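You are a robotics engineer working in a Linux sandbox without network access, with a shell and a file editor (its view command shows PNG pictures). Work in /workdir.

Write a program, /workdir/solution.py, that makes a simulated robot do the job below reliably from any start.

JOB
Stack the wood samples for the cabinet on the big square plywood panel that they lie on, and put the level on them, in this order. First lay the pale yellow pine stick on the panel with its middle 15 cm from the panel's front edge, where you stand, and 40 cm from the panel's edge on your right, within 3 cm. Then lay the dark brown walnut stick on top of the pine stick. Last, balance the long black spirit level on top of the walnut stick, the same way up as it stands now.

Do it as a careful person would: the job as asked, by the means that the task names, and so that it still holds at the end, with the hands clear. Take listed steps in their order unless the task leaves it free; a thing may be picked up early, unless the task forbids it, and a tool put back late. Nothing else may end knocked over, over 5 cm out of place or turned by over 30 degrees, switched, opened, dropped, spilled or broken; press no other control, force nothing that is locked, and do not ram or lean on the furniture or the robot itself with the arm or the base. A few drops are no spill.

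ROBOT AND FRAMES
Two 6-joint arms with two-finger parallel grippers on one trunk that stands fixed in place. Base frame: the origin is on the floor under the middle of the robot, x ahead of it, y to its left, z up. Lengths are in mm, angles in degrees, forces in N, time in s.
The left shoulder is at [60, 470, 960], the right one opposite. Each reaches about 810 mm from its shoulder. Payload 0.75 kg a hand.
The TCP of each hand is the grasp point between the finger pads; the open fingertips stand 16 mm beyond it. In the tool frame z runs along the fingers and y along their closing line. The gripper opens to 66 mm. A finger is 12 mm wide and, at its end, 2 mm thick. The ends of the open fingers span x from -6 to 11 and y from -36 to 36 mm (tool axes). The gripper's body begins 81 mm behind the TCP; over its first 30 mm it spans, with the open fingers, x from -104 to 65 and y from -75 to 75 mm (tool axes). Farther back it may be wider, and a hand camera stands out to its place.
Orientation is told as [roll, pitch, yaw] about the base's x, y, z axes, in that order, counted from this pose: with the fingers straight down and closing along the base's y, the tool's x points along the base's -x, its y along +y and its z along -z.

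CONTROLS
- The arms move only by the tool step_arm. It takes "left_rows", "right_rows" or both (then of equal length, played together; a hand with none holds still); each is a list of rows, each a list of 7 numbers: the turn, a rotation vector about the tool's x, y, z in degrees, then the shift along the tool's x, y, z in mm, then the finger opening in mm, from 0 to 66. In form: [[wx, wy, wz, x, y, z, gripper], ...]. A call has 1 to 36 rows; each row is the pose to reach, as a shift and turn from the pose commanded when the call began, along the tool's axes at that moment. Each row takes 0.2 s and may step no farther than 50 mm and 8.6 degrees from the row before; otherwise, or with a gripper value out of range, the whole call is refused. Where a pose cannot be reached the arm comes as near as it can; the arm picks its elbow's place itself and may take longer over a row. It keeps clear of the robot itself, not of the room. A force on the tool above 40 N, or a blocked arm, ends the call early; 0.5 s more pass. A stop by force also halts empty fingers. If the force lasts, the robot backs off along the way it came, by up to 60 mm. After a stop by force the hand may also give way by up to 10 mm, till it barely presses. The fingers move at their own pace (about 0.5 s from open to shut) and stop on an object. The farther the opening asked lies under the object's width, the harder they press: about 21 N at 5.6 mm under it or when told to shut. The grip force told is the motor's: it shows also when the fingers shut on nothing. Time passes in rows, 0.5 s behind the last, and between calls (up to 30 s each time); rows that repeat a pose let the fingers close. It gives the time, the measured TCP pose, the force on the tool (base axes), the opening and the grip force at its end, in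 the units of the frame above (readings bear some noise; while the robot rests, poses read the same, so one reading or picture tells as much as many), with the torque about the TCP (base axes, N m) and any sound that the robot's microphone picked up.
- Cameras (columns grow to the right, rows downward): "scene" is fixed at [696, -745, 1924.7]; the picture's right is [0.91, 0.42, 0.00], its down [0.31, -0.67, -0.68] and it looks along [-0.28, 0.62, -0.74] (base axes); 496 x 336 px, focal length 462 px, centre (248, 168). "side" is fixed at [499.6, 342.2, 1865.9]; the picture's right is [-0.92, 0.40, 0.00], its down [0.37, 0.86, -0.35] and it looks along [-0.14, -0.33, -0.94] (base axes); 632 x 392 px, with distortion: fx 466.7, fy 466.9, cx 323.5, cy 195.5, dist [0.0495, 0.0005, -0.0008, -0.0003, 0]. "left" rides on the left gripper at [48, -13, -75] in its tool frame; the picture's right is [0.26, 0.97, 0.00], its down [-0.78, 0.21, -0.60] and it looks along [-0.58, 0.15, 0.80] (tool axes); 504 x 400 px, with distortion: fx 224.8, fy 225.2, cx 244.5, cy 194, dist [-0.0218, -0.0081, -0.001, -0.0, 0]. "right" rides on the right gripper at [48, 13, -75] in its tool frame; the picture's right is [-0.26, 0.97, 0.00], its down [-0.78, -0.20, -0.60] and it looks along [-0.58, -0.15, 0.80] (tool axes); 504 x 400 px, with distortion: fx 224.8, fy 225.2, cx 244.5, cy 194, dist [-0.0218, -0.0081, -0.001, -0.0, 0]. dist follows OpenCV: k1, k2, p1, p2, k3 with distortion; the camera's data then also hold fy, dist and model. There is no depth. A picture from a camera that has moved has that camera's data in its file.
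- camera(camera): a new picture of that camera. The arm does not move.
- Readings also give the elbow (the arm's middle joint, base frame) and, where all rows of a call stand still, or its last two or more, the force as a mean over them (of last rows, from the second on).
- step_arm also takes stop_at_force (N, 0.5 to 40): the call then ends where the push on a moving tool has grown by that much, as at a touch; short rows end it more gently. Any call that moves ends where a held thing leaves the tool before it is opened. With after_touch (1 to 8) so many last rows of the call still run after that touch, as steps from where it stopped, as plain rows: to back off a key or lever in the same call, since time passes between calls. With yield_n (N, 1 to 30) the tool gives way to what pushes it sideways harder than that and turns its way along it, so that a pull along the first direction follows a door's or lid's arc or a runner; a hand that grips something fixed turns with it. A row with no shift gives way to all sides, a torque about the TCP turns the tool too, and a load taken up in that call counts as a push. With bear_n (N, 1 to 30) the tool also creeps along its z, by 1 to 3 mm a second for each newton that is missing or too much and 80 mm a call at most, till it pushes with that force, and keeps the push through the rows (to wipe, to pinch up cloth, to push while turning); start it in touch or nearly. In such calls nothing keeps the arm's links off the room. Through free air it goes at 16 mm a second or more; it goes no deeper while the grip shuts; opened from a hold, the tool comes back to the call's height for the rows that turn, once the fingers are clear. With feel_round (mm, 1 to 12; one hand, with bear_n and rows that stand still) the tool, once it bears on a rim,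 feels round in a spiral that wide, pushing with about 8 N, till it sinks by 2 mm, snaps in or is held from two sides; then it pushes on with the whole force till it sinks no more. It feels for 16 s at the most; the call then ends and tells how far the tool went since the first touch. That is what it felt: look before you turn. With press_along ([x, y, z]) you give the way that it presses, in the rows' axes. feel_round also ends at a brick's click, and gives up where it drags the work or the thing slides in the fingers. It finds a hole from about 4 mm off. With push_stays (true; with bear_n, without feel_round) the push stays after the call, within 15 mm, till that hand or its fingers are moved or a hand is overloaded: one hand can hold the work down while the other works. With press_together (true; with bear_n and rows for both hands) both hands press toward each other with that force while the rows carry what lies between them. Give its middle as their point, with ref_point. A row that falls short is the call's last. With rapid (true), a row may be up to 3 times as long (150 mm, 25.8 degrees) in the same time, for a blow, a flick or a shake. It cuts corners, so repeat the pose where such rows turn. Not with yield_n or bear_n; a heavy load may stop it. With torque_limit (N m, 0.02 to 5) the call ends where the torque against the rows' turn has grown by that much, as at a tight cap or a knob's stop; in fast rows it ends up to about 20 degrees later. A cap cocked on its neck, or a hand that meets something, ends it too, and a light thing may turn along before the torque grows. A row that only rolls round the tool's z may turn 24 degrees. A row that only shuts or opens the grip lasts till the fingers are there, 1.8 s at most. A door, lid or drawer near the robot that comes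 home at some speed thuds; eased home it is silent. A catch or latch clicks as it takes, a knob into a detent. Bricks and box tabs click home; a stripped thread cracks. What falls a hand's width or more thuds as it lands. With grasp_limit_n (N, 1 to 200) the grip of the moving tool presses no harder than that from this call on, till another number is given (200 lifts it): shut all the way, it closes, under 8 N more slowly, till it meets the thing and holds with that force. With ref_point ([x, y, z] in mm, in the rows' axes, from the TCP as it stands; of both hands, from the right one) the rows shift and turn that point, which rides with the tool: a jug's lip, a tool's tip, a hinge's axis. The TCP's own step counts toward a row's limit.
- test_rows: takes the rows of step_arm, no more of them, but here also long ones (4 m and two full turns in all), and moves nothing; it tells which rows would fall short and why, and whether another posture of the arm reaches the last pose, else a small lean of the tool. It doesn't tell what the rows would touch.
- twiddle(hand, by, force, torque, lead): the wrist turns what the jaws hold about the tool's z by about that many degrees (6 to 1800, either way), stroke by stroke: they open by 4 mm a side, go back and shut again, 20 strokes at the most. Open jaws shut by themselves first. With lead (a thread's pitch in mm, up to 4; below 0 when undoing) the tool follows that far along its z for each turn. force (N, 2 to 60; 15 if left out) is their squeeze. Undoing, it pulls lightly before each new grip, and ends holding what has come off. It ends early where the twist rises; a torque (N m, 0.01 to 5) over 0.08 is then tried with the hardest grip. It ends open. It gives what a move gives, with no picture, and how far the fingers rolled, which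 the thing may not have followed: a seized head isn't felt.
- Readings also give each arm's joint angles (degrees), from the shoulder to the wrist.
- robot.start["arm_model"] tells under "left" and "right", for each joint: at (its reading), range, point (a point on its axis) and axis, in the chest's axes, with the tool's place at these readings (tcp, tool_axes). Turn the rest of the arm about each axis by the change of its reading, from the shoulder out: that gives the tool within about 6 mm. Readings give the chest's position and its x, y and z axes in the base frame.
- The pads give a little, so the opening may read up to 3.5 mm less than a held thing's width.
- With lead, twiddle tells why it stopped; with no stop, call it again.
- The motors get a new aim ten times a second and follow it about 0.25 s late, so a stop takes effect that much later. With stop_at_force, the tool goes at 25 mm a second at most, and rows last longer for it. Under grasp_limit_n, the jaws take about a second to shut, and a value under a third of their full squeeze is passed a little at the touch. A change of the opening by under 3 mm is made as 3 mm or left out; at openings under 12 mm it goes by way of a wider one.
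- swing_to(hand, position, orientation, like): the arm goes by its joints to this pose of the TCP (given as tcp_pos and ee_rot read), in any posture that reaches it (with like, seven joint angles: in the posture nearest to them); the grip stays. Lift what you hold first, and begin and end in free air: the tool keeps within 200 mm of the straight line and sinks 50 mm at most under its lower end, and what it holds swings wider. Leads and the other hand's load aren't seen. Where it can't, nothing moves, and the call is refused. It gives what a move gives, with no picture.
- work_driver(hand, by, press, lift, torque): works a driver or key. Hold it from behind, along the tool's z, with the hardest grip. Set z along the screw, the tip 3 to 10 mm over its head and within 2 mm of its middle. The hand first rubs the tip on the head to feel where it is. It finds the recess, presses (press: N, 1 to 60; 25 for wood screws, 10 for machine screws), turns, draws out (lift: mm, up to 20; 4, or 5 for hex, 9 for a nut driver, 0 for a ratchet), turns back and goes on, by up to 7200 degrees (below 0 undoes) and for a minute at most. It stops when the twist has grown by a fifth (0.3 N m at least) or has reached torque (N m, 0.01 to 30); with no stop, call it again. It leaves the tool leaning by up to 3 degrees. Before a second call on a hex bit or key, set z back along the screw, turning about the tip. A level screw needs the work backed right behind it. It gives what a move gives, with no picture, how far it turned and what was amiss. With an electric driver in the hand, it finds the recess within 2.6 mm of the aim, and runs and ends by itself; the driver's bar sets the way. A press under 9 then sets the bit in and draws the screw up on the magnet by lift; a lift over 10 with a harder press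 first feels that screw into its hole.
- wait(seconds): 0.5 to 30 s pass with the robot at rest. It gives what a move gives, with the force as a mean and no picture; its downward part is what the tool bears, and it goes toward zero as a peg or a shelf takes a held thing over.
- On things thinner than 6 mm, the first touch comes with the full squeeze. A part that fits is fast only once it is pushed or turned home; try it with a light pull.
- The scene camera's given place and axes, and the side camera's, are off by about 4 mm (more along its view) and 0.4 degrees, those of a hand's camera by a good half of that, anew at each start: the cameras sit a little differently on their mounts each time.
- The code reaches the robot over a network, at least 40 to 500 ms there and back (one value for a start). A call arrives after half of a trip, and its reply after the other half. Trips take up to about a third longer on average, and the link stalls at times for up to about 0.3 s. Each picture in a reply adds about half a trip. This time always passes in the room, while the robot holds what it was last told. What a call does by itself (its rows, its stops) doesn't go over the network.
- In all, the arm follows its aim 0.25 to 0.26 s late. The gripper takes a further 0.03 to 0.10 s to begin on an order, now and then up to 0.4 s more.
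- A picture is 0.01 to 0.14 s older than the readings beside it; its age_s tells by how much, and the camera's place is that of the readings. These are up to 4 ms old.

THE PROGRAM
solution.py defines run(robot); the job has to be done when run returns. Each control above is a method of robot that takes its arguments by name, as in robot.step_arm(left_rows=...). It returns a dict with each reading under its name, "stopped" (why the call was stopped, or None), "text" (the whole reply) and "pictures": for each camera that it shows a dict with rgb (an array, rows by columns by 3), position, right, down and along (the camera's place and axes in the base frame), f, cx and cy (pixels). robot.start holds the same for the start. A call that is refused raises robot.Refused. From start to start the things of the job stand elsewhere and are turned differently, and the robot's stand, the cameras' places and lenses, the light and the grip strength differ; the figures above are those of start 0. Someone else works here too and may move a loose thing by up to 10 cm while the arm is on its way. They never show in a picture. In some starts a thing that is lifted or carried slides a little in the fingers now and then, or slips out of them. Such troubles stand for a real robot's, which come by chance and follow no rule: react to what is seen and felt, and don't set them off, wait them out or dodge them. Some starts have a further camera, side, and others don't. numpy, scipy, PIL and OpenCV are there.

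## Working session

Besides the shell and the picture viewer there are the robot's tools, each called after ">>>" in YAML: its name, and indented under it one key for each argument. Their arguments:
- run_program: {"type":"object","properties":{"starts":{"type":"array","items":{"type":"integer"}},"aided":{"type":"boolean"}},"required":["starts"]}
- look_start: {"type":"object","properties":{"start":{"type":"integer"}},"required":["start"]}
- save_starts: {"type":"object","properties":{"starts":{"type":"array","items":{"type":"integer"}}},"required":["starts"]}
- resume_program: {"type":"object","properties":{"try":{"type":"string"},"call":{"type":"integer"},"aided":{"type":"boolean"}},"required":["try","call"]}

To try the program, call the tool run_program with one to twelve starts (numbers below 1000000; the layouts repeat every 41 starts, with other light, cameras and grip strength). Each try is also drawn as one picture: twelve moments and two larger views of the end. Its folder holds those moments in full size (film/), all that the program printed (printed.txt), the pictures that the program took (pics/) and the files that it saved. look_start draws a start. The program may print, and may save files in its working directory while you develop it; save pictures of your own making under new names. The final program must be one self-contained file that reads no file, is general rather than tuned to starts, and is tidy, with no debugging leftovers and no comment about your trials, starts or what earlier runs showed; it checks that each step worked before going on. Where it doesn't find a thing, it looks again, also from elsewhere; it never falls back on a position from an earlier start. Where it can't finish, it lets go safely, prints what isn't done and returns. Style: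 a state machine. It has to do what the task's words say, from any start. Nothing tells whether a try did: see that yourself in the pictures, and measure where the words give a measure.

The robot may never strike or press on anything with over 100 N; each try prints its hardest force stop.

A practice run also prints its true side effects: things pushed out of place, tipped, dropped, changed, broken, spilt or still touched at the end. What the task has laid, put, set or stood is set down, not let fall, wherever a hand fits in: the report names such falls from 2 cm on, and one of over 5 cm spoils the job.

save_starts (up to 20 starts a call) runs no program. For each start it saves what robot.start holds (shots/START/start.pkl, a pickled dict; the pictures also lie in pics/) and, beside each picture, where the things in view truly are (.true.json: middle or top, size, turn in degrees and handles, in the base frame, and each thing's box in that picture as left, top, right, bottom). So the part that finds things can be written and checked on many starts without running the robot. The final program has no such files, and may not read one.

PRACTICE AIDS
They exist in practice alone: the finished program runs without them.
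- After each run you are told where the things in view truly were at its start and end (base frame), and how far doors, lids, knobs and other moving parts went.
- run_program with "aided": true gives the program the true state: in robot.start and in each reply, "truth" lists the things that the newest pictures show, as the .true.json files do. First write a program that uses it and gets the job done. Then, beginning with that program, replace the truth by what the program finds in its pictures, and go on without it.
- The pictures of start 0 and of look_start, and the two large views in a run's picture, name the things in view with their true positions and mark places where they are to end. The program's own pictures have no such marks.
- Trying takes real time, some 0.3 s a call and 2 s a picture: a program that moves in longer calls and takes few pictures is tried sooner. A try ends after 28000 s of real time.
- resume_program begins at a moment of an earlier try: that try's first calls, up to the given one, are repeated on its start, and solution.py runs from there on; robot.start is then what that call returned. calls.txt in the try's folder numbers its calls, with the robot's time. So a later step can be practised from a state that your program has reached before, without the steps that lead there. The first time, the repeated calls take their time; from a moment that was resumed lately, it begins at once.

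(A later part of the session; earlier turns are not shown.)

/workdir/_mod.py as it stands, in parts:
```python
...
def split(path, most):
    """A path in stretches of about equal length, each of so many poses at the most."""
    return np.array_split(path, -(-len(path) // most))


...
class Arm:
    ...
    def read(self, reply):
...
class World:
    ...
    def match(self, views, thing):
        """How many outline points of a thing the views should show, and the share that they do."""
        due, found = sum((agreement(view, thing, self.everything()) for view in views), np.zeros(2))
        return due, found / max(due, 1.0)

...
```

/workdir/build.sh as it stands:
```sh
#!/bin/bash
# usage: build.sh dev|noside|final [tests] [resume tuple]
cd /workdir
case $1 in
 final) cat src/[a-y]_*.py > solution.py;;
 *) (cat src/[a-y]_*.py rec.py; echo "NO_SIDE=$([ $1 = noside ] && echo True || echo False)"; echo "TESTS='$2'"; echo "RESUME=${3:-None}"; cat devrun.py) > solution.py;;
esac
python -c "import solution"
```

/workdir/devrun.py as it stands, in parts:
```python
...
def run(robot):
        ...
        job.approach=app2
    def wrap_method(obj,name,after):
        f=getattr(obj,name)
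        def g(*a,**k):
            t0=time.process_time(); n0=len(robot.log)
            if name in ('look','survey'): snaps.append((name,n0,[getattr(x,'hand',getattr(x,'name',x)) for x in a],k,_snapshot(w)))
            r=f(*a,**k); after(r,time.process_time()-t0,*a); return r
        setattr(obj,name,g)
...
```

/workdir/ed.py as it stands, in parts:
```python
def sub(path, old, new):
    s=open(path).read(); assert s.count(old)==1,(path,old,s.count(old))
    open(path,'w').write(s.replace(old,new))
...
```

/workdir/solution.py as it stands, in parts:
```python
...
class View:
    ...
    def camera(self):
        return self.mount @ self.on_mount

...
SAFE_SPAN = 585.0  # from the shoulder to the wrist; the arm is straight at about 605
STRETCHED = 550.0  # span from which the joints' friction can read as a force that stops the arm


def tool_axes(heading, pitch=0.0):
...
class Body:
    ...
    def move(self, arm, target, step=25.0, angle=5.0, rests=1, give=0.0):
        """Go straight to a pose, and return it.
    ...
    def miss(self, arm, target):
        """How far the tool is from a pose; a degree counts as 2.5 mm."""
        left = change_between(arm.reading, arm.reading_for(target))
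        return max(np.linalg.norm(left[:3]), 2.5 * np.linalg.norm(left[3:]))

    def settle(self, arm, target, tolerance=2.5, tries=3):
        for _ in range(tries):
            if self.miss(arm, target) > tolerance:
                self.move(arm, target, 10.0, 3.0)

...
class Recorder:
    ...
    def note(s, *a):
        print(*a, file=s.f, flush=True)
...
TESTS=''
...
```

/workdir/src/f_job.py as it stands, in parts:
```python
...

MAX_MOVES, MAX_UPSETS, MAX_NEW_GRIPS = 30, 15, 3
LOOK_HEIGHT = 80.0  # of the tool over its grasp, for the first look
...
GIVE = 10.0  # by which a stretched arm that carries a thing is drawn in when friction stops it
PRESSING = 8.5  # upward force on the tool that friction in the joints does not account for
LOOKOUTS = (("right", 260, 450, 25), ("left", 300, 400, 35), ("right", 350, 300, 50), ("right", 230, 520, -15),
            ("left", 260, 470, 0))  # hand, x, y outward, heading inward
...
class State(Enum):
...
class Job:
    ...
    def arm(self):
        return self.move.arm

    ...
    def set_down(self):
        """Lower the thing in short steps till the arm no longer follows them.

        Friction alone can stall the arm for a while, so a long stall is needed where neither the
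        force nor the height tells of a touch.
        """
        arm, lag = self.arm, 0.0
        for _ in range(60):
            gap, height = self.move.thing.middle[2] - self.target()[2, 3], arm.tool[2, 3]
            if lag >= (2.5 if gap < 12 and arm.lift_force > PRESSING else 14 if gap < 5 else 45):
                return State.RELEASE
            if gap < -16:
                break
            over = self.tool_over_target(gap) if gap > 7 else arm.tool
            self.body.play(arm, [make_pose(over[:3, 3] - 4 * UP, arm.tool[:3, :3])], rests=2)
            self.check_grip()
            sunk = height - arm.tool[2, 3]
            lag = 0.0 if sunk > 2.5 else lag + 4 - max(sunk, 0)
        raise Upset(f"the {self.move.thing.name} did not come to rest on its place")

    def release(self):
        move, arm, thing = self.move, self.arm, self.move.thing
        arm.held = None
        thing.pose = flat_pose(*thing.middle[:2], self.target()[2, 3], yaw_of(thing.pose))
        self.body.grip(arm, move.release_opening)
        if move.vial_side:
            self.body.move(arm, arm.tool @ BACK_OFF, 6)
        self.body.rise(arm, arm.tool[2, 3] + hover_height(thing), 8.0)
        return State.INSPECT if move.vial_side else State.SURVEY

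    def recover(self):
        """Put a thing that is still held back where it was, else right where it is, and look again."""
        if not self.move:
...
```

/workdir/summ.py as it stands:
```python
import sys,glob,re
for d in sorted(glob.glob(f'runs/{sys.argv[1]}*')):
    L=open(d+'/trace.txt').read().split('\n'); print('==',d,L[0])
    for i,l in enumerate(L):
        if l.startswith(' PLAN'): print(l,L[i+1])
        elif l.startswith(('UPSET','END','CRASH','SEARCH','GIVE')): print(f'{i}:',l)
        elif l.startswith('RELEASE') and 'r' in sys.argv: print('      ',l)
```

>>> resume_program:
  try: "029_start35"
  call: 228
  aided: true

```text
start 35: the program ran to its end; ended at 1439 s after 684 calls; force stops 12, the hardest at 43 N; side effects: level tipped; picture: runs/031_start35/film.png
truly, at the start (base frame, mm): pine offcut middle [368.0, 63.0, 955.0], turned -90.0 degrees; square plywood panel middle [1064.0, 289.0, 926.0], turned -89.0 degrees; walnut offcut middle [519.0, -141.0, 947.0], turned 65.0 degrees; spirit level middle [643.0, -77.0, 955.0], turned 85.0 degrees; tape measure middle [500.0, 280.0, 965.0], turned -90.0 degrees
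truly, at the end (base frame, mm): pine offcut middle [456.0, -77.0, 955.0], turned 131.0 degrees; square plywood panel middle [1064.0, 289.0, 926.0], turned -89.0 degrees; walnut offcut middle [454.0, -74.0, 993.0], turned 43.0 degrees; spirit level middle [468.0, -378.0, 944.0], turned 11.0 degrees
Not done: the level does not rest on the walnut stick. The last trouble was that the level was not where it had been.
```

```bash
cd /workdir && python summ.py 031 | cut -c1-190; sed -n 1,95p runs/031_start35/trace.txt | sed 's/TRUTH p([^)]*) w([^)]*)/TRUTH/' | cut -c1-250
```

```text
== runs/031_start35 cameras ['scene', 'side']
4: SEARCH 
 PLAN 1.1s     level R RIGHT+1 s0 p12 r-18 o66/66 (479,-382,17)->(488,-412,17) z0 c1.0
42: UPSET the right arm stopped: stopped in row 3 (right hand): the force on the tool passed its limit at 40 N (the readings are from after the stop); the commanded pose is now the measured 
 PLAN 0.9s     level R RIGHT+1 s0 p0 r-18 o66/66 (469,-386,12)->(476,-416,12) z0 c1.0
87: UPSET the right arm stopped: stopped in row 1 (right hand): the force on the tool passed its limit at 40 N (the readings are from after the stop); the commanded pose is now the measured 
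 PLAN 0.6s     level R RIGHT+1 s-18 p0 r-18 o66/66 (469,-384,12)->(476,-414,12) z0 c1.1
114: UPSET the right arm stopped: stopped in row 2 (right hand): the force on the tool passed its limit at 40 N (the readings are from after the stop); the commanded pose is now the measured
 PLAN 0.8s     level R RIGHT+1 s18 p0 r-18 o66/66 (469,-384,12)->(476,-414,12) z0 c1.1
159: UPSET the right arm stopped: stopped in row 3 (right hand): the force on the tool passed its limit at 40 N (the readings are from after the stop); the commanded pose is now the measured
 PLAN 1.0s     level R lift s-18 p12 r0 o66/66 (462,-382,6)->(477,-380,15) z42 c1.2
 PLAN 0.7s     level R RIGHT+1 s-18 p12 r-18 o66/66 (478,-378,16)->(487,-408,16) z0 c1.1
266: UPSET the right arm stopped: stopped in row 3 (right hand): the force on the tool passed its limit at 40 N (the readings are from after the stop); the commanded pose is now the measured
 PLAN 1.0s     level R drag s-36 p0 r0 o66/66 (468,-383,11)->(477,-330,30) z0 c1.0
 PLAN 0.8s     level R RIGHT+1 s0 p12 r-18 o66/66 (480,-328,31)->(496,-354,31) z0 c1.2
339: UPSET the right arm stopped: stopped in row 1 (right hand): the force on the tool passed its limit at 40 N (the readings are from after the stop); the commanded pose is now the measured
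 PLAN 0.8s     level R RIGHT+1 s-36 p12 r-18 o66/66 (481,-329,31)->(497,-355,31) z0 c1.2
387: UPSET the right arm stopped: stopped in row 3 (right hand): the force on the tool passed its limit at 43 N (the readings are from after the stop); the commanded pose is now the measured
 PLAN 0.9s     level R RIGHT+1 s18 p12 r-18 o66/66 (474,-334,25)->(487,-362,25) z0 c1.1
449: UPSET the right arm stopped: stopped in row 3 (right hand): the force on the tool passed its limit at 40 N (the readings are from after the stop); the commanded pose is now the measured
 PLAN 0.6s     level R RIGHT+1 s-36 p0 r-18 o66/66 (466,-330,21)->(477,-358,21) z0 c1.2
492: UPSET the right arm stopped: stopped in row 1 (right hand): the force on the tool passed its limit at 40 N (the readings are from after the stop); the commanded pose is now the measured
 PLAN 0.7s     level R RIGHT+1 s0 p0 r-18 o66/66 (465,-329,21)->(477,-357,21) z0 c1.2
538: UPSET the right arm stopped: stopped in row 3 (right hand): the force on the tool passed its limit at 40 N (the readings are from after the stop); the commanded pose is now the measured
 PLAN 1.3s     level R lift s0 p24 r0 o66/66 (456,-327,17)->(477,-380,15) z42 c1.2
584: UPSET the level slid down to the fingertips
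 PLAN 0.8s     level R lift s-18 p0 r0 o66/66 (449,-321,15)->(477,-380,0) z42 c1.3
629: UPSET the right arm stopped: stopped in row 5 (right hand): the held thing left the tool; the commanded pose is now the measured one
 PLAN 0.8s     level R lift s18 p0 r0 o66/66 (447,-325,16)->(477,-380,15) z42 c1.3
 PLAN 1.1s     level R RIGHT+1 s-18 p12 r-18 o66/66 (477,-379,15)->(486,-409,15) z0 c1.3
702: UPSET the right arm stopped: stopped in row 1 (right hand): the force on the tool passed its limit at 40 N (the readings are from after the stop); the commanded pose is now the measured
 PLAN 0.8s     level R RIGHT+1 s18 p12 r-18 o66/66 (477,-379,16)->(486,-409,16) z0 c1.3
749: UPSET the right arm stopped: stopped in row 3 (right hand): the force on the tool passed its limit at 40 N (the readings are from after the stop); the commanded pose is now the measured
 PLAN 1.4s     level R drag s-206 p0 r0 o66/66 (467,-378,10)->(477,-380,-29) z0 c1.0
786: UPSET the level was not where it had been
798: GIVE_UP 
799: END moves 18 upsets 15
cameras ['scene', 'side']
SURVEY 
 SURVEY[0] 7.9s corner True goal [451.8 -80.8] w(451,-74,993|43.9) p(452,-77,955|41.8)  TRUTH l(480,-383,944|17.0 t90.0)
PLAN 
SEARCH 
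   #3 t366 r n6 g66 [262.5, -448.9, 1217.7] [1.3, -8.5, 24.3] F [-8.0, -1.3, -13.4] w 65.9 0.1   
 SURVEY[1] 6.3s corner True goal [451.8 -80.7] w(451,-74,993|43.9) p(453,-76,955|41.8) l(479,-383,944|17.4)  TRUTH l(480,-383,944|17.0 t90.0)
   #7 t376 r n6 g66 [229.5, -593.7, 1150.0] [2.5, 2.5, 0.5] F [2.8, 0.9, 9.4] w 65.9 0.0   
PLAN 
 PLAN 1.1s
    level R RIGHT+1 s0 p12 r-18 o66/66 (479,-382,17)->(488,-412,17) z0 c1.0
APPROACH 
   #8 t380 r n10 g66 [468.9, -355.5, 1069.9] [-14.9, -8.0, 20.4] F [-15.5, -7.6, -8.7] w 65.9 0.0   
   #9 t381 r n3 g66 [478.0, -347.6, 1033.1] [-15.1, -9.8, 20.7] F [4.4, 0.9, 7.4] w 65.9 0.1   
 LOOK[2] 0.7s [] err [-4.1  6.6  9.8 -1.4 -3.0  2.1] sd [2.5 2.2 1.5 0.6 0.4 0.4] w(451,-74,993|44.1) p(453,-77,955|41.9) l(479,-382,944|17.2)  TRUTH l(480,-383,944|17.0 t90.0)
   #13 t385 r n6 g66 [478.9, -372.9, 974.9] [-16.1, -9.2, 19.1] F [3.2, 2.7, 7.8] w 65.9 0.0   
   #14 t386 r n2 g66 [479.6, -375.1, 972.4] [-16.1, -9.2, 18.3] F [3.9, 2.0, 8.2] w 65.9 0.1   
 LOOK[3] 0.3s [] err [-5.4  6.8  8.5 -1.3 -2.9  2.5] sd [2.3 1.7 0.8 0.6 0.3 0.4] w(451,-74,993|44.1) p(453,-77,955|41.9) l(480,-382,944|16.9)  TRUTH l(480,-383,944|17.0 t90.0)
GRASP 
   #16 t388 r n3 g66 [482.4, -381.8, 960.2] [-16.1, -9.1, 17.7] F [3.7, 1.7, 7.0] w 65.9 0.0   
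   #17 t390 r n4 g66 [484.3, -382.2, 955.9] [-16.2, -9.8, 18.2] F [3.9, 5.1, 20.8] w 65.1 0.1   
   #18 t391 r n2 g66 [484.5, -382.3, 955.7] [-16.0, -10.1, 18.1] F [1.5, 6.9, 26.9] w 64.8 0.0   
   #19 t392 r n2 g66 [484.5, -382.4, 955.7] [-16.0, -10.2, 17.9] F [-10.7, 0.6, 27.8] w 64.8 0.0   
   #20 t394 r n2 g66 [484.3, -382.6, 955.7] [-16.0, -10.3, 17.4] F [-10.6, 1.8, 32.9] w 64.8 0.1   
   #21 t395 r n4 g0 [484.3, -380.9, 953.8] [-15.8, -10.2, 17.2] F [-3.9, 4.7, 31.9] w 50.3 21.2   
STAND_UP 
   #22 t397 r n5 g0 [484.2, -380.7, 953.9] [-15.5, -8.4, 16.3] F [-12.1, 1.6, 7.5] w 50.3 20.8   
   #23 t399 r n5 g0 [482.7, -385.7, 954.7] [-16.1, -7.4, 16.9] F [8.6, 5.9, 0.5] w 50.0 20.3   
   #24 t401 r n5 g0 [483.0, -386.0, 961.4] [-16.1, -8.2, 17.4] F [11.9, 4.0, -5.6] w 47.7 20.1   
   #25 t403 r n4 g0 [481.9, -381.1, 967.5] [-15.9, -9.3, 17.1] F [-0.1, 0.0, -13.4] w 47.7 20.8   
   #26 t406 r n11 g0 [485.5, -396.5, 983.2] [11.2, -10.5, 12.7] F [-7.9, 0.7, -12.9] w 47.7 20.5   
   #27 t409 r n11 g0 [494.4, -414.6, 987.0] [37.4, -8.6, 7.2] F [-17.3, 4.5, -8.0] w 47.7 20.3   
   #28 t412 r n11 g0 [499.6, -428.6, 977.0] [64.2, -3.7, 3.8] F [-18.9, 5.7, 0.6] w 47.7 20.5   
   #29 t413 r n3 g0 [499.7, -428.8, 976.9] [64.4, -3.7, 3.8] F [3.7, -1.8, 9.3] w 47.7 19.9   
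   #30 t415 r n3 g0 [499.6, -429.3, 976.9] [64.8, -3.7, 3.5] F [6.0, -2.1, 14.1] w 47.7 20.2   
   #31 t416 r n3 g0 [498.3, -429.3, 976.2] [65.1, -3.2, 3.1] F [10.1, -6.0, 18.9] w 47.4 19.7   
SET_DOWN [ 1.5 20.7  2.6  0.9 -1.0  0.4]
   #32 t418 r n3 g0 [496.9, -428.1, 976.3] [65.3, -3.2, 3.1] F [14.5, 1.6, 11.6] w 46.6 18.4   
   #33 t419 r n3 g0 [496.2, -427.9, 976.0] [65.3, -3.5, 3.4] F [0.8, 1.6, 23.8] w 46.2 16.9   
   #34 t421 r n3 g0 [495.4, -428.5, 975.7] [65.6, -3.8, 3.7] F [-8.7, 4.8, 26.4] w 45.9 20.6   
   #35 t422 r n3 g0 [495.2, -429.5, 975.8] [65.7, -3.8, 3.9] F [-24.6, 8.2, 27.2] w 45.9 20.8   
   #36 t424 r n3 g0 [496.8, -430.5, 975.5] [65.9, -4.1, 3.9] F [0.4, 0.0, 1.4] w 45.9 20.3 stopped in row 3 (right hand): the force on the tool passed its limit at 40 N (the readings are from after the stop); the commanded pose is now the measured on
UPSET the right arm stopped: stopped in row 3 (right hand): the force on the tool passed its limit at 40 N (the readings are from after the stop); the commanded pose is now the measured one
RECOVER [-0.4 20.0  3.1  1.5 -0.3  1.5]
SET_DOWN [ 0.0  0.0 33.0 81.5 -1.3  1.1]
   #37 t425 r n3 g0 [494.4, -417.5, 975.6] [66.0, -4.0, 3.5] F [16.0, -8.9, 1.4] w 45.9 20.8   
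   #38 t426 r n3 g0 [491.7, -414.1, 975.7] [66.0, -3.9, 3.6] F [17.3, -8.1, -0.1] w 45.9 20.5   
   #39 t428 r n3 g0 [491.3, -413.7, 975.7] [65.9, -3.9, 3.7] F [13.9, -6.5, -4.2] w 45.9 20.4   
   #40 t430 r n3 g0 [490.9, -413.3, 975.7] [65.8, -3.8, 3.7] F [6.4, -2.6, -7.3] w 45.9 20.2   
   #41 t431 r n3 g0 [490.4, -412.4, 975.9] [65.8, -3.6, 3.9] F [-6.5, 1.7, -9.6] w 45.9 20.2   
   #42 t432 r n3 g0 [490.5, -412.5, 977.6] [65.8, -3.1, 3.9] F [-7.6, 2.1, -10.4] w 45.9 20.1   
   #43 t434 r n3 g0 [491.5, -413.3, 980.5] [65.7, -2.8, 4.0] F [-6.6, 3.4, -11.1] w 45.9 20.3   
   #44 t435 r n3 g0 [492.3, -413.5, 982.7] [65.7, -2.8, 4.0] F [-7.0, 2.7, -10.8] w 45.9 20.5   
   #45 t436 r n3 g0 [492.5, -413.6, 983.2] [65.7, -2.7, 4.0] F [0.4, 1.3, -10.6] w 45.9 20.2   
   #46 t438 r n3 g0 [491.7, -413.5, 984.2] [65.8, -2.4, 4.0] F [-2.6, 2.3, -11.2] w 45.9 20.2   
   #47 t439 r n3 g0 [491.8, -413.7, 984.7] [65.8, -2.3, 4.0] F [-0.4, 1.9, -11.5] w 45.9 20.2   
   #48 t441 r n3 g0 [491.4, -413.8, 985.9] [65.9, -2.1, 4.1] F [-1.3, 1.1, -13.5] w 45.9 20.8   
RELEASE [-0.4 17.6 43.5 81.9  0.4 -0.2]
   #49 t442 r n4 g66 [492.1, -414.1, 991.4] [66.0, -2.3, 4.1] F [1.0, 1.3, -7.8] w 65.9 0.0   
   #50 t445 r n9 g66 [493.1, -451.7, 1018.9] [66.0, -3.4, 4.1] F [-11.4, 5.6, -5.0] w 65.9 0.1   
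   #51 t447 r n5 g66 [494.7, -453.8, 1039.6] [66.2, -2.2, 4.0] F [-3.0, 1.1, -9.2] w 65.9 0.0   
   #52 t448 r n3 g66 [493.4, -452.8, 1049.8] [66.0, -3.7, 4.0] F [8.9, -2.9, -3.3] w 65.9 0.1   
INSPECT 
   #53 t449 r n2 g66 [493.6, -452.6, 1061.1] [66.2, -3.6, 4.1] F [-2.4, 2.7, -9.3] w 65.9 0.1   
   #54 t452 r n10 g66 [486.1, -401.4, 1089.5] [1.2, -9.2, 14.9] F [-0.9, -1.1, -8.7] w 65.9 0.1   
 SURVEY[4] 6.5s corner True goal [451.9 -80.6] w(452,-74,993|44.3) p(453,-77,955|42.0) l(470,-386,944|12.5)  TRUTH l(471,-386,944|12.0 t90.0)
SURVEY 
   #58 t463 r n10 g66 [219.6, -600.7, 1147.2] [3.0, 0.5, -1.2] F [9.3, -5.9, 9.2] w 65.9 0.0   
 SURVEY[5] 0.6s corner True goal [451.9 -80.7] w(451,-74,993|43.9) p(453,-76,955|41.9) l(470,-386,944|12.4)  TRUTH l(471,-386,944|12.0 t90.0)
PLAN 
 PLAN 0.9s
    level R RIGHT+1 s0 p0 r-18 o66/66 (469,-386,12)->(476,-416,12) z0 c1.0
APPROACH 
   #61 t468 r n10 g66 [460.5, -354.0, 1077.7] [-16.3, 3.5, 11.5] F [-18.3, -8.9, -11.3] w 65.9 0.0   
   #62 t469 r n4 g66 [467.8, -352.0, 1030.9] [-15.7, 2.5, 11.3] F [4.4, 4.2, 7.0] w 65.9 0.0   
 LOOK[6] 0.5s [] err [-2.8  3.6  8.6 -0.7 -3.0  1.9] sd [2.2 1.4 0.6 0.5 0.2 0.3] w(452,-74,993|44.1) p(453,-77,955|41.9) l(470,-386,944|12.2)  TRUTH l(471,-386,944|12.0 t90.0)
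   #66 t473 r n6 g66 [471.4, -376.6, 970.8] [-16.3, 2.5, 10.6] F [4.1, 2.6, 7.1] w 65.9 0.0   
 LOOK[7] 0.3s [] err [-4.0  3.8  7.4 -0.7 -2.8  2.2] sd [2.3 1.4 0.4 0.5 0.2 0.3] w(452,-74,993|44.1) p(453,-77,955|41.9) l(471,-386,944|11.9)  TRUTH l(471,-386,944|12.0 t90.0)
   #68 t475 r n2 g66 [468.4, -378.8, 970.6] [-16.8, 3.5, 9.7] F [-17.5, -7.1, -5.8] w 65.9 0.1   
   #69 t476 r n2 g66 [472.2, -378.4, 974.6] [-17.0, 2.9, 9.6] F [-13.1, -5.3, -2.7] w 65.9 0.1   
GRASP 
   #70 t478 r n3 g66 [475.2, -378.5, 966.0] [-16.7, 2.0, 9.9] F [3.2, 2.3, 6.6] w 65.9 0.0   
   #71 t479 r n5 g66 [474.4, -382.2, 956.6] [-16.6, 1.9, 10.0] F [10.6, 7.0, 19.1] w 65.1 0.1   
   #72 t481 r n2 g66 [474.3, -382.4, 956.6] [-16.6, 1.6, 9.9] F [12.2, 9.8, 24.9] w 65.1 0.1   
   #73 t482 r n2 g66 [474.3, -382.3, 956.5] [-16.6, 1.5, 9.9] F [2.4, 7.0, 28.2] w 64.8 0.1   
   #74 t483 r n2 g66 [474.4, -382.4, 956.6] [-16.6, 1.5, 9.9] F [1.1, 8.9, 34.0] w 65.1 0.1   
   #75 t484 r n4 g0 [473.8, -382.4, 954.4] [-16.6, 1.7, 9.9] F [-4.9, -0.5, -0.4] w 50.3 20.7 stopped in row 1 (right hand): the force on the tool passed its limit at 40 N (the readings are from after the stop); the commanded pose is now the measured
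UPSET the right arm stopped: stopped in row 1 (right hand): the force on the tool passed its limit at 40 N (the readings are from after the stop); the commanded pose is now the measured one
RECOVER 
   #76 t486 r n4 g66 [474.8, -386.3, 957.1] [-16.9, 1.6, 10.0] F [-3.1, -2.5, 1.1] w 65.1 0.1   
INSPECT 
   #77 t488 r n9 g66 [474.7, -382.4, 1049.9] [-16.6, 3.3, 9.7] F [-3.9, -2.1, -9.3] w 65.9 0.1   
   #78 t490 r n3 g66 [475.6, -385.5, 1064.1] [-17.2, 1.6, 10.1] F [2.5, -0.6, -7.0] w 65.9 0.1   
   #79 t491 r n4 g66 [473.8, -391.8, 1095.2] [1.5, 2.2, 9.8] F [-7.7, -0.5, -11.4] w 65.9 0.0   
 SURVEY[8] 6.6s corner True goal [451.9 -80.7] w(452,-74,993|44.1) p(453,-77,955|42.1) l(470,-385,944|12.7)  TRUTH l(471,-384,944|13.0 t90.0)
```

```bash
cd /workdir && for d in runs/01[6-9]* runs/02[0-4]*; do if grep -q "^STAND_UP" $d/trace.txt 2>/dev/null; then echo "== $d $(grep -c ^STAND_UP $d/trace.txt)"; fi; done; d=$(ls -d runs/024* | head -1); grep -n -B7 -A28 "^STAND_UP" $d/trace.txt | sed 's/TRUTH p([^)]*) w([^)]*)/TRUTH/' | cut -c1-150 | head -60
```

```text
== runs/018_start66 2
== runs/019_start66 1
== runs/020_start84 3
== runs/021_start82 1
== runs/022_start83 1
== runs/023_start84 1
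== runs/024_start86 1
118- LOOK[14] 0.3s [] err [-1.0  2.1 -0.7 -0.9 -0.8 -0.9] sd [3.3 3.1 2.3 0.7 0.8 0.4] w(398,21,993|-49.5) p(397,20,955|-49.8) l(427,653,944|45.7)  TR
119-   #91 t356 l n6 g66 [421.1, 658.1, 982.9] [-17.5, -12.0, 50.3] F [1.3, 1.3, 6.8] w 65.8 0.0   
120- LOOK[15] 0.2s [] err [-1.8  2.4  0.3 -1.3 -0.7 -0.8] sd [3.3 3.3 1.2 0.7 0.7 0.5] w(398,21,993|-49.5) p(397,20,955|-49.8) l(428,653,944|45.5)  TR
121-GRASP 
122-   #93 t358 l n3 g66 [425.3, 656.0, 969.7] [-16.9, -12.0, 49.5] F [2.5, 2.0, 7.3] w 65.8 0.2   
123-   #94 t359 l n4 g66 [425.9, 655.0, 958.3] [-17.1, -11.8, 49.6] F [-0.1, 1.0, 9.2] w 65.6 0.0   
124-   #95 t360 l n4 g0 [426.8, 653.7, 958.2] [-17.3, -11.8, 49.6] F [0.9, -0.4, 6.8] w 49.5 33.5   
125:STAND_UP 
126-   #96 t363 l n5 g0 [424.0, 652.4, 963.6] [-16.5, -10.2, 49.1] F [-5.4, -2.0, -8.6] w 47.3 32.6   
127-   #97 t364 l n4 g0 [425.9, 653.1, 967.2] [-16.6, -10.4, 49.6] F [-1.4, -0.1, -13.8] w 46.9 31.0   
128-   #98 t365 l n4 g0 [426.1, 652.7, 978.3] [-17.1, -11.7, 49.6] F [4.1, 2.2, -11.3] w 46.2 28.8   
129-   #99 t368 l n10 g0 [435.1, 643.1, 995.7] [9.2, -14.2, 44.9] F [-16.7, -3.1, -9.1] w 46.2 29.2   
130-   #100 t371 l n11 g0 [450.8, 631.5, 986.2] [37.3, -9.8, 39.0] F [-18.9, -0.4, -7.9] w 45.8 27.9   
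131-   #101 t374 l n11 g0 [460.5, 622.2, 978.1] [63.8, -6.0, 35.8] F [-20.9, 1.0, -5.0] w 45.8 27.8   
132-SET_DOWN [ 1.3 14.2  1.6 -0.2 -0.1  0.2]
133-   #102 t375 l n3 g0 [461.1, 620.9, 976.8] [63.9, -6.2, 35.7] F [-9.5, 0.7, -1.7] w 45.8 28.0   
134-   #103 t376 l n3 g0 [461.2, 620.7, 975.1] [63.9, -6.6, 35.8] F [5.0, -1.3, 1.3] w 45.8 27.8   
135-   #104 t377 l n3 g0 [461.4, 621.0, 972.2] [64.2, -7.1, 35.8] F [9.9, -1.4, 4.8] w 45.8 27.3   
136-   #105 t378 l n3 g0 [461.5, 620.8, 971.9] [64.7, -7.3, 35.3] F [15.0, -1.8, 8.1] w 45.8 27.3   
137-   #106 t379 l n3 g0 [460.8, 621.3, 971.3] [65.3, -7.4, 34.8] F [20.8, -2.2, 13.3] w 45.8 27.5   
138-RELEASE [ 1.2  7.7  1.1  0.9 -1.1  1.7]
139-   #107 t381 l n4 g66 [459.2, 622.3, 974.2] [65.4, -7.8, 35.0] F [13.6, -1.0, 15.8] w 63.6 0.0   
140-   #108 t383 l n9 g66 [477.5, 587.2, 982.9] [64.8, -6.8, 35.4] F [-21.7, 2.0, -0.8] w 65.8 0.2   
141-   #109 t385 l n5 g66 [478.5, 586.2, 997.1] [65.7, -5.1, 35.3] F [-1.7, 0.8, -6.8] w 65.8 0.0   
142-   #110 t386 l n3 g66 [478.0, 586.6, 1010.1] [65.0, -6.3, 35.2] F [-1.0, 0.1, -7.0] w 65.8 0.0   
143-INSPECT 
144-   #111 t388 l n6 g66 [477.2, 586.6, 1071.3] [65.0, -6.3, 35.2] F [-1.3, 0.6, -8.2] w 65.8 0.0   
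145-   #112 t390 l n10 g66 [452.3, 632.4, 1105.2] [0.4, -13.3, 45.9] F [17.4, 4.8, 9.8] w 65.8 0.1   
146- SURVEY[16] 4.8s corner True goal [402.0  17.7] w(398,21,993|-49.6) p(397,20,955|-49.8) l(445,633,955|46.2)  TRUTH l(449,626,955|-134.0 t0.0)
147-SURVEY 
148-   #115 t398 l n9 g66 [219.3, 595.4, 1158.5] [1.7, -1.2, 1.2] F [8.9, 4.8, 8.4] w 65.8 0.1   
149- SURVEY[17] 0.3s corner True goal [402.0  17.7] w(398,21,993|-49.5) p(397,21,955|-49.8) l(445,632,955|46.0)  TRUTH l(449,626,955|-134.0 t0.0)
150-PLAN 
151- PLAN 1.3s
152-    level L lift s-18 p24 r0 o54/54 (444,632,46)->(398,21,-49) z118 c1.7
153-APPROACH 
```

```bash
cd /workdir && awk '/^STAND_UP/{f=1} /^RELEASE|^RECOVER/{f=0} f' runs/031_start35/trace.txt | cut -c1-110 | sed -n 17,110p; ls runs/031_start35/film
```

```text
   #36 t424 r n3 g0 [496.8, -430.5, 975.5] [65.9, -4.1, 3.9] F [0.4, 0.0, 1.4] w 45.9 20.3 stopped in row 3 (r
UPSET the right arm stopped: stopped in row 3 (right hand): the force on the tool passed its limit at 40 N (th
STAND_UP 
   #122 t559 r n5 g0 [491.4, -381.6, 954.9] [-17.4, 3.8, 8.3] F [-13.7, -0.3, 5.7] w 50.7 21.4   
   #123 t561 r n5 g0 [491.0, -382.8, 957.2] [-17.5, 4.8, 9.0] F [-16.2, -3.0, -6.8] w 49.6 19.2   
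   #124 t563 r n5 g0 [491.9, -381.6, 960.5] [-17.0, 4.3, 9.3] F [-1.0, -1.0, -10.3] w 48.1 19.8   
   #125 t565 r n4 g0 [492.1, -377.2, 972.6] [-16.8, 2.1, 9.3] F [10.4, 3.8, -6.4] w 48.1 20.2   
   #126 t568 r n11 g0 [495.4, -391.3, 979.2] [9.9, 2.1, 10.6] F [-7.5, 0.0, -12.2] w 47.7 19.9   
   #127 t571 r n11 g0 [497.8, -411.0, 989.5] [36.1, 1.1, 9.7] F [-17.3, 2.7, -7.4] w 47.7 19.7   
   #128 t574 r n11 g0 [503.8, -425.2, 976.8] [62.9, 2.4, 10.5] F [-21.1, 6.5, -2.9] w 47.4 18.8   
SET_DOWN [ 2.4 19.6  3.6 -0.1 -0.1  0.4]
   #129 t575 r n3 g0 [503.8, -425.6, 976.7] [63.3, 2.2, 10.3] F [9.4, -1.6, 3.4] w 47.4 19.2   
   #130 t577 r n3 g0 [503.2, -425.4, 976.2] [64.2, 1.7, 9.8] F [18.4, -4.1, 10.9] w 47.0 17.9   
   #131 t578 r n3 g0 [502.0, -423.7, 976.1] [64.5, 1.3, 9.8] F [16.4, -4.3, 14.7] w 46.6 16.9   
   #132 t579 r n3 g0 [501.0, -422.8, 975.6] [64.6, 1.3, 9.9] F [10.4, -2.0, 17.6] w 45.9 19.8   
   #133 t581 r n3 g0 [500.5, -423.6, 975.7] [64.5, 1.0, 10.0] F [2.8, -0.8, 21.5] w 45.9 19.9   
   #134 t582 r n3 g0 [500.2, -424.9, 975.7] [64.7, 0.8, 10.1] F [-2.7, 3.8, 20.6] w 45.9 19.2   
   #135 t584 r n3 g0 [499.7, -426.1, 975.4] [65.0, 0.7, 10.2] F [-10.9, 4.5, 23.0] w 45.9 19.9   
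   #136 t585 r n3 g0 [500.7, -426.6, 975.2] [65.0, 0.4, 10.4] F [-25.3, 6.1, 27.8] w 46.2 20.3   
   #137 t586 r n3 g0 [501.3, -426.0, 974.6] [65.4, 0.0, 10.4] F [-0.3, 0.0, 1.5] w 46.2 20.2 stopped in row 3 
UPSET the right arm stopped: stopped in row 3 (right hand): the force on the tool passed its limit at 40 N (th
STAND_UP 
   #216 t698 r n5 g0 [466.9, -385.4, 954.4] [-16.6, -8.0, 15.8] F [-8.4, 0.8, 3.6] w 50.3 21.0   
   #217 t699 r n5 g0 [465.3, -387.0, 956.2] [-16.7, -7.1, 15.7] F [-2.7, -1.1, -6.4] w 49.6 19.6   
   #218 t702 r n5 g0 [467.6, -384.6, 962.8] [-16.9, -7.8, 17.0] F [-0.8, -2.0, -14.2] w 47.7 20.1   
   #219 t703 r n4 g0 [469.1, -384.0, 973.7] [-16.7, -9.8, 16.8] F [4.6, 0.8, -9.7] w 47.7 19.9   
   #220 t706 r n10 g0 [472.5, -397.4, 982.3] [10.5, -10.6, 11.1] F [-11.4, 0.6, -12.1] w 47.7 19.7   
   #221 t709 r n10 g0 [476.0, -414.6, 985.1] [37.0, -7.6, 6.1] F [-17.7, 3.8, -8.4] w 47.4 19.8   
   #222 t712 r n11 g0 [482.5, -430.2, 977.7] [64.0, -4.0, 2.9] F [-15.9, 5.0, 0.8] w 47.4 19.4   
   #223 t713 r n4 g0 [482.5, -430.4, 977.5] [64.1, -3.8, 2.8] F [2.2, -2.6, 9.3] w 47.4 19.1   
   #224 t715 r n3 g0 [482.3, -430.1, 977.2] [64.1, -3.2, 2.4] F [4.4, -7.6, 15.3] w 47.4 18.8   
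   #225 t716 r n2 g0 [481.5, -428.7, 977.0] [64.3, -2.9, 2.1] F [9.1, -4.2, 18.5] w 47.0 17.6   
SET_DOWN [ 1.6 21.5  1.9  0.7 -0.7  0.3]
   #226 t717 r n3 g0 [480.8, -427.4, 976.5] [64.2, -3.1, 2.4] F [1.3, 0.4, 24.0] w 46.2 16.5   
   #227 t719 r n3 g0 [479.8, -428.2, 976.5] [64.3, -3.4, 2.6] F [-6.2, 6.2, 24.3] w 45.9 19.8   
   #228 t720 r n3 g0 [479.2, -429.5, 976.5] [64.5, -3.5, 2.8] F [-12.0, 7.2, 26.4] w 45.9 20.0   
   #229 t722 r n3 g0 [479.1, -430.7, 976.2] [64.6, -3.5, 2.9] F [-22.1, 9.0, 28.4] w 45.9 20.6   
   #230 t723 r n3 g0 [479.3, -431.0, 976.0] [64.9, -3.7, 3.0] F [-3.8, 0.6, 0.6] w 45.9 20.1 stopped in row 3 
UPSET the right arm stopped: stopped in row 3 (right hand): the force on the tool passed its limit at 40 N (th
STAND_UP 
   #314 t858 r n5 g0 [450.6, -351.7, 953.8] [-14.6, -8.3, 30.3] F [-10.4, -0.2, 5.2] w 50.3 21.0   
   #315 t860 r n5 g0 [449.8, -354.6, 955.5] [-14.5, -7.4, 30.5] F [-4.7, 0.3, -6.1] w 49.6 19.1   
   #316 t862 r n5 g0 [449.9, -352.7, 962.4] [-14.8, -8.2, 31.5] F [2.3, 1.2, -11.3] w 47.7 20.5   
   #317 t864 r n4 g0 [449.7, -349.0, 973.0] [-14.9, -10.1, 31.6] F [4.2, 2.0, -9.8] w 47.4 19.6   
   #318 t866 r n10 g0 [459.3, -361.5, 990.0] [11.6, -11.8, 26.2] F [-17.0, -1.3, -8.8] w 47.0 18.9   
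   #319 t869 r n11 g0 [468.2, -378.9, 978.2] [38.5, -7.3, 21.3] F [-18.8, 2.6, -6.7] w 46.6 18.0   
   #320 t872 r n11 g0 [476.7, -392.3, 977.9] [65.1, -3.7, 18.0] F [-17.5, 3.0, 1.3] w 46.6 17.3   
   #321 t874 r n3 g0 [477.0, -392.3, 977.8] [65.3, -3.7, 17.9] F [-4.5, -1.4, 8.2] w 46.6 17.6   
   #322 t875 r n3 g0 [477.4, -392.1, 977.4] [65.5, -3.6, 17.7] F [2.4, -3.8, 16.4] w 46.2 17.2   
   #323 t876 r n3 g0 [477.2, -391.3, 977.1] [65.7, -3.2, 17.5] F [1.4, -3.7, 21.3] w 46.2 16.7   
SET_DOWN [ 1.3 21.2  3.1  0.6 -0.6  0.5]
   #324 t878 r n3 g0 [476.9, -391.7, 976.9] [65.8, -3.5, 17.4] F [1.1, -4.4, 25.2] w 45.9 20.8   
   #325 t880 r n3 g0 [477.1, -392.4, 976.8] [65.9, -3.7, 17.2] F [-3.0, -6.7, 25.8] w 45.9 20.3   
   #326 t881 r n3 g0 [477.2, -392.7, 976.6] [66.1, -3.9, 17.1] F [3.6, -6.1, 29.4] w 45.9 20.7   
   #327 t882 r n3 g0 [477.0, -392.5, 976.0] [66.3, -4.1, 16.9] F [12.5, 1.7, 18.1] w 46.2 20.8   
   #328 t884 r n3 g0 [476.9, -391.7, 974.9] [66.3, -4.3, 16.9] F [2.8, -5.8, 33.2] w 46.2 20.4   
   #329 t885 r n3 g0 [476.9, -392.4, 974.9] [66.3, -4.6, 17.0] F [1.3, -3.4, 35.7] w 46.2 20.9   
   #330 t887 r n3 g0 [476.7, -392.7, 974.8] [66.2, -4.7, 17.0] F [-1.6, -1.7, 35.3] w 45.9 20.1   
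   #331 t888 r n3 g0 [476.6, -392.6, 974.6] [66.2, -4.9, 17.1] F [-1.7, -3.5, 37.5] w 45.9 21.1   
   #332 t890 r n3 g0 [476.5, -392.3, 974.6] [66.2, -5.1, 17.2] F [-1.3, 0.4, 0.6] w 45.9 20.7 stopped in row 3
UPSET the right arm stopped: stopped in row 3 (right hand): the force on the tool passed its limit at 43 N (th
STAND_UP 
   #372 t952 r n5 g0 [489.2, -330.7, 954.1] [-15.1, -7.6, 24.7] F [-10.9, -3.2, 2.5] w 50.3 20.5   
   #373 t954 r n5 g0 [489.5, -330.5, 956.4] [-14.9, -6.9, 25.0] F [-7.7, -3.5, -6.5] w 49.2 18.8   
   #374 t956 r n5 g0 [493.5, -330.1, 960.4] [-15.3, -8.1, 25.6] F [8.0, 3.8, -6.4] w 47.7 20.6   
   #375 t957 r n4 g0 [494.1, -328.8, 973.5] [-15.3, -10.1, 25.4] F [9.5, 3.6, -6.0] w 47.7 20.7   
   #376 t960 r n10 g0 [497.7, -340.4, 988.0] [11.2, -11.1, 20.4] F [-13.9, -0.6, -10.4] w 47.4 19.5   
   #377 t963 r n11 g0 [506.9, -358.4, 982.3] [37.7, -7.3, 15.1] F [-19.6, 1.9, -7.7] w 47.4 19.6   
   #378 t966 r n11 g0 [514.0, -372.8, 977.2] [65.0, -3.5, 11.7] F [-19.8, 3.0, -1.1] w 47.4 18.7   
SET_DOWN [ 1.8 19.9  2.9  0.3 -0.4  0.8]
   #379 t968 r n3 g0 [514.1, -373.0, 977.1] [65.2, -3.6, 11.5] F [5.2, -1.6, 7.3] w 47.4 18.9   
   #380 t969 r n3 g0 [514.0, -373.5, 977.2] [65.7, -3.8, 11.1] F [6.7, -3.4, 10.5] w 47.0 18.9   
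   #381 t970 r n3 g0 [513.9, -373.9, 977.1] [66.3, -4.2, 10.8] F [15.3, -5.9, 15.4] w 47.0 18.4   
   #382 t972 r n3 g0 [513.5, -373.7, 977.2] [66.3, -4.8, 10.5] F [19.1, -5.6, 18.1] w 47.0 18.6   
   #383 t973 r n3 g0 [513.5, -373.8, 977.0] [66.3, -5.2, 10.4] F [18.3, 0.4, 20.2] w 47.0 18.2   
   #384 t974 r n3 g0 [513.3, -373.7, 977.1] [66.3, -5.7, 10.2] F [17.3, -5.1, 26.1] w 47.0 18.1   
   #385 t976 r n3 g0 [513.4, -373.8, 977.1] [66.3, -5.9, 10.2] F [15.0, -4.6, 30.6] w 47.0 18.2   
   #386 t977 r n3 g0 [513.3, -373.6, 977.1] [66.3, -6.1, 10.1] F [-3.2, 0.6, 0.9] w 46.6 18.4 stopped in row 3
UPSET the right arm stopped: stopped in row 3 (right hand): the force on the tool passed its limit at 40 N (th
STAND_UP 
   #447 t1071 r n5 g0 [466.2, -329.4, 955.3] [-15.9, 3.7, 17.8] F [-14.6, -4.3, -1.8] w 50.3 20.7   
   #448 t1073 r n5 g0 [466.5, -331.3, 957.9] [-15.6, 4.4, 18.6] F [-8.1, -3.1, -10.5] w 48.8 18.2   
   #449 t1075 r n5 g0 [468.2, -328.0, 967.0] [-15.6, 3.0, 18.5] F [-2.8, -2.2, -13.5] w 47.7 20.6   
   #450 t1076 r n3 g0 [468.4, -327.9, 972.8] [-15.5, 2.0, 18.5] F [9.8, 5.1, -6.3] w 47.7 20.9   
   #451 t1079 r n11 g0 [471.1, -345.2, 979.8] [11.1, 2.2, 18.6] F [-7.5, -0.4, -12.8] w 47.7 20.4   
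   #452 t1082 r n10 g0 [478.3, -359.0, 992.2] [37.6, 1.3, 19.1] F [-19.3, 0.8, -8.5] w 47.7 20.3   
   #453 t1085 r n11 g0 [485.5, -373.4, 976.3] [64.6, 1.7, 18.9] F [-14.8, 3.4, -1.5] w 47.7 19.5   
SET_DOWN [ 2.2 17.9  1.5  0.1 -0.3  1.0]
   #454 t1086 r n3 g0 [486.2, -374.7, 976.5] [64.7, 1.7, 18.7] F [2.5, -0.3, 4.1] w 47.7 20.2   
   #455 t1088 r n3 g0 [486.0, -375.5, 976.2] [65.3, 1.3, 18.4] F [9.5, -1.5, 9.0] w 47.7 19.8   
   #456 t1089 r n3 g0 [485.0, -376.4, 976.2] [66.1, 0.8, 18.0] F [19.7, -4.7, 12.4] w 47.7 19.9   
   #457 t1091 r n3 g0 [484.1, -375.7, 976.0] [66.1, 0.6, 18.0] F [14.3, -3.5, 16.7] w 47.4 19.1   
   #458 t1092 r n3 g0 [483.4, -374.4, 975.9] [66.1, 0.3, 18.2] F [10.1, -4.1, 19.6] w 46.6 18.3   
   #459 t1094 r n3 g0 [483.0, -373.4, 975.7] [66.0, 0.0, 18.4] F [2.1, -2.2, 24.1] w 46.2 17.1   
00_0s.png
01_164s.png
02_545s.png
03_751s.png
04_927s.png
05_1057s.png
06_1162s.png
07_1251s.png
08_1283s.png
09_1320s.png
10_1413s.png
11_1439s.png
```

```bash
cd /workdir && cat > t34.py <<'E'
import glob,re,numpy as np,collections
rows=collections.defaultdict(list)
for d in sorted(glob.glob('runs/01[1-7]*')+glob.glob('runs/02[5-8]*')):
    try: L=open(d+'/trace.txt').read().split('\n')
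    except: continue
    st=None; seq=[]
    for i,l in enumerate(L):
        m=re.match(r'([A-Z_]{4,})',l)
        if m:
            if seq:
                zl=seq[-1][0]
                for k,(z,f,ln) in enumerate(seq): rows[st].append((z-zl,f,d,ln,len(seq)-1-k))
            st=m.group(1); seq=[]
        m=re.match(r'\s+#\d+ t\d+ . n\d+ g\d+ \[(.*?)\] \[.*?\] F \[(.*?)\]',l)
        if m: seq.append((float(m.group(1).split(',')[2]),float(m.group(2).split(',')[2]),i))
for st in ('APPROACH','GRASP','LINE_UP','SET_DOWN','DRAG'):
    R=rows[st]
    for lo,hi in ((-99,2),(2,6),(6,999)):
        f=np.array([r[1] for r in R if lo<=r[0]<hi])
        if len(f): print(st,lo,hi,len(f),np.percentile(f,[50,90,99,99.8,100]).round(1),'n>16:',(f>16).sum())
print([(r[2][5:],r[3],r[0].__round__(1),r[1]) for r in rows['SET_DOWN'] if r[1]>14 and r[0]>=2][:20])
print([(r[2][5:],r[3],r[0].__round__(1),r[1]) for r in rows['APPROACH']+rows['LINE_UP'] if r[1]>15][:20])
E
python t34.py
```

```text
APPROACH -99 2 1063 [ 3.5  6.7  9.7 10.6 10.9] n>16: 0
APPROACH 2 6 51 [5.2 7.4 8.  8.  8. ] n>16: 0
APPROACH 6 999 1274 [-6.5  7.6  8.8  9.4 10.2] n>16: 0
GRASP -99 2 1286 [ 3.9  8.9 23.9 31.  34.7] n>16: 42
GRASP 2 6 151 [ 3.2  7.7 18.4 19.7 20. ] n>16: 4
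GRASP 6 999 745 [ 5.3  7.   8.4 10.2 16.2] n>16: 1
LINE_UP -99 2 346 [ 3.3  6.   8.6 11.6 11.7] n>16: 0
LINE_UP 2 6 81 [3.6 5.7 6.9 7.1 7.1] n>16: 0
LINE_UP 6 999 150 [3.9 6.3 7.1 7.3 7.3] n>16: 0
SET_DOWN -99 2 1275 [ 7.6 12.7 17.3 19.9 30.8] n>16: 24
SET_DOWN 2 6 413 [3.7 5.6 7.3 7.6 7.8] n>16: 0
SET_DOWN 6 999 547 [3.6 5.8 6.7 7.1 7.3] n>16: 0
DRAG -99 2 884 [ 1.2  9.2 13.9 20.7 26.8] n>16: 3
DRAG 2 6 41 [-0.8 14.4 23.8 24.  24. ] n>16: 4
DRAG 6 999 23 [-6.7 -5.4 -2.8 -2.6 -2.5] n>16: 0
[]
[]
```

```bash
cd /workdir && cat ed.py && python - <<'E'
from ed import *
sub(A,'''STRETCHED = 550.0  # span from which the joints' friction can read as a force that stops the arm
''','''STRETCHED = 550.0  # span from which the joints' friction can read as a force that stops the arm
PRESSING, FIRM = 8.5, 15.0  # upward forces on the tool that this friction seldom, and never, accounts for
''')
sub(A,'''        for _ in range(tries):
            if self.miss(arm, target) > tolerance:
''','''        for _ in range(tries):
            if self.miss(arm, target) > tolerance and arm.lift_force < FIRM:
''')
sub(J,'''PRESSING = 8.5  # upward force on the tool that friction in the joints does not account for
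''','')
sub(J,'''            if lag >= (2.5 if gap < 12 and arm.lift_force > PRESSING else 14 if gap < 5 else 45):
''','''            felt = arm.lift_force > (PRESSING if gap < 12 else FIRM)
            if lag >= (2.5 if felt else 14 if gap < 5 else 45):
''')
sub(J,'''            return State.INSPECT
        origin, self''','''            return State.INSPECT
        if move.vial_side:
            return State.RELEASE
        origin, self''')
sub('devrun.py','''    def wrap_method(obj,name,after):''','''    if 'tilt' in TESTS:
        play=job.body.play; phase=[None]
        def play2(arm,poses,rests=1):
            r=play(arm,poses,rests)
            if job.move and job.move.vial_side and phase[0] in ('STAND_UP','SET_DOWN','RELEASE'):
                robot.camera(camera=arm.hand); t=[x for x in robot.truth or [] if 'level' in x['name']]
                if t: note('        true',t[0]['centre'],'tilt',t[0].get('tilt'),'yaw',t[0]['yaw'],{k:v for k,v in t[0].items() if k not in ('centre','tilt','yaw','name','box','size')} if phase[0]=='RELEASE' else '')
            return r
        job.body.play=play2; step0=job.step
        def step2(state): phase[0]=state.name; return step0(state)
        job.step=step2
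    def wrap_method(obj,name,after):''')
E
sed -i 's/^MAX_MOVES, MAX_UPSETS/MAX_MOVES, MAX_UPSETS/' src/f_job.py; ./build.sh dev "tilt" "('030_start35',21,0)"; sed -i 's/^MAX_MOVES, MAX_UPSETS, MAX_NEW_GRIPS = 30,/MAX_MOVES, MAX_UPSETS, MAX_NEW_GRIPS = 4,/' solution.py; grep -n "^MAX_MOVES" solution.py
```

```text
def sub(path, old, new):
    s=open(path).read(); assert s.count(old)==1,(path,old,s.count(old))
    open(path,'w').write(s.replace(old,new))
A='src/c_arm.py'; J='src/f_job.py'; P='src/e_plan.py'; W='src/d_world.py'; V='src/b_vision.py'; B='src/a_base.py'
1542:MAX_MOVES, MAX_UPSETS, MAX_NEW_GRIPS = 4, 15, 3
```

>>> resume_program:
  try: "029_start35"
  call: 228
  aided: true

```text
start 35: the program ran to its end; ended at 510 s after 93 calls; force stops 0; side effects: none; picture: runs/032_start35/film.png
truly, at the start (base frame, mm): pine offcut middle [368.0, 63.0, 955.0], turned -90.0 degrees; square plywood panel middle [1064.0, 289.0, 926.0], turned -89.0 degrees; walnut offcut middle [519.0, -141.0, 947.0], turned 65.0 degrees; spirit level middle [643.0, -77.0, 955.0], turned 85.0 degrees; tape measure middle [500.0, 280.0, 965.0], turned -90.0 degrees
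truly, at the end (base frame, mm): pine offcut middle [456.0, -77.0, 955.0], turned 131.0 degrees; square plywood panel middle [1064.0, 289.0, 926.0], turned -89.0 degrees; walnut offcut middle [456.0, -75.0, 993.0], turned 43.0 degrees; spirit level middle [455.0, -72.0, 1031.0], turned 44.0 degrees
```

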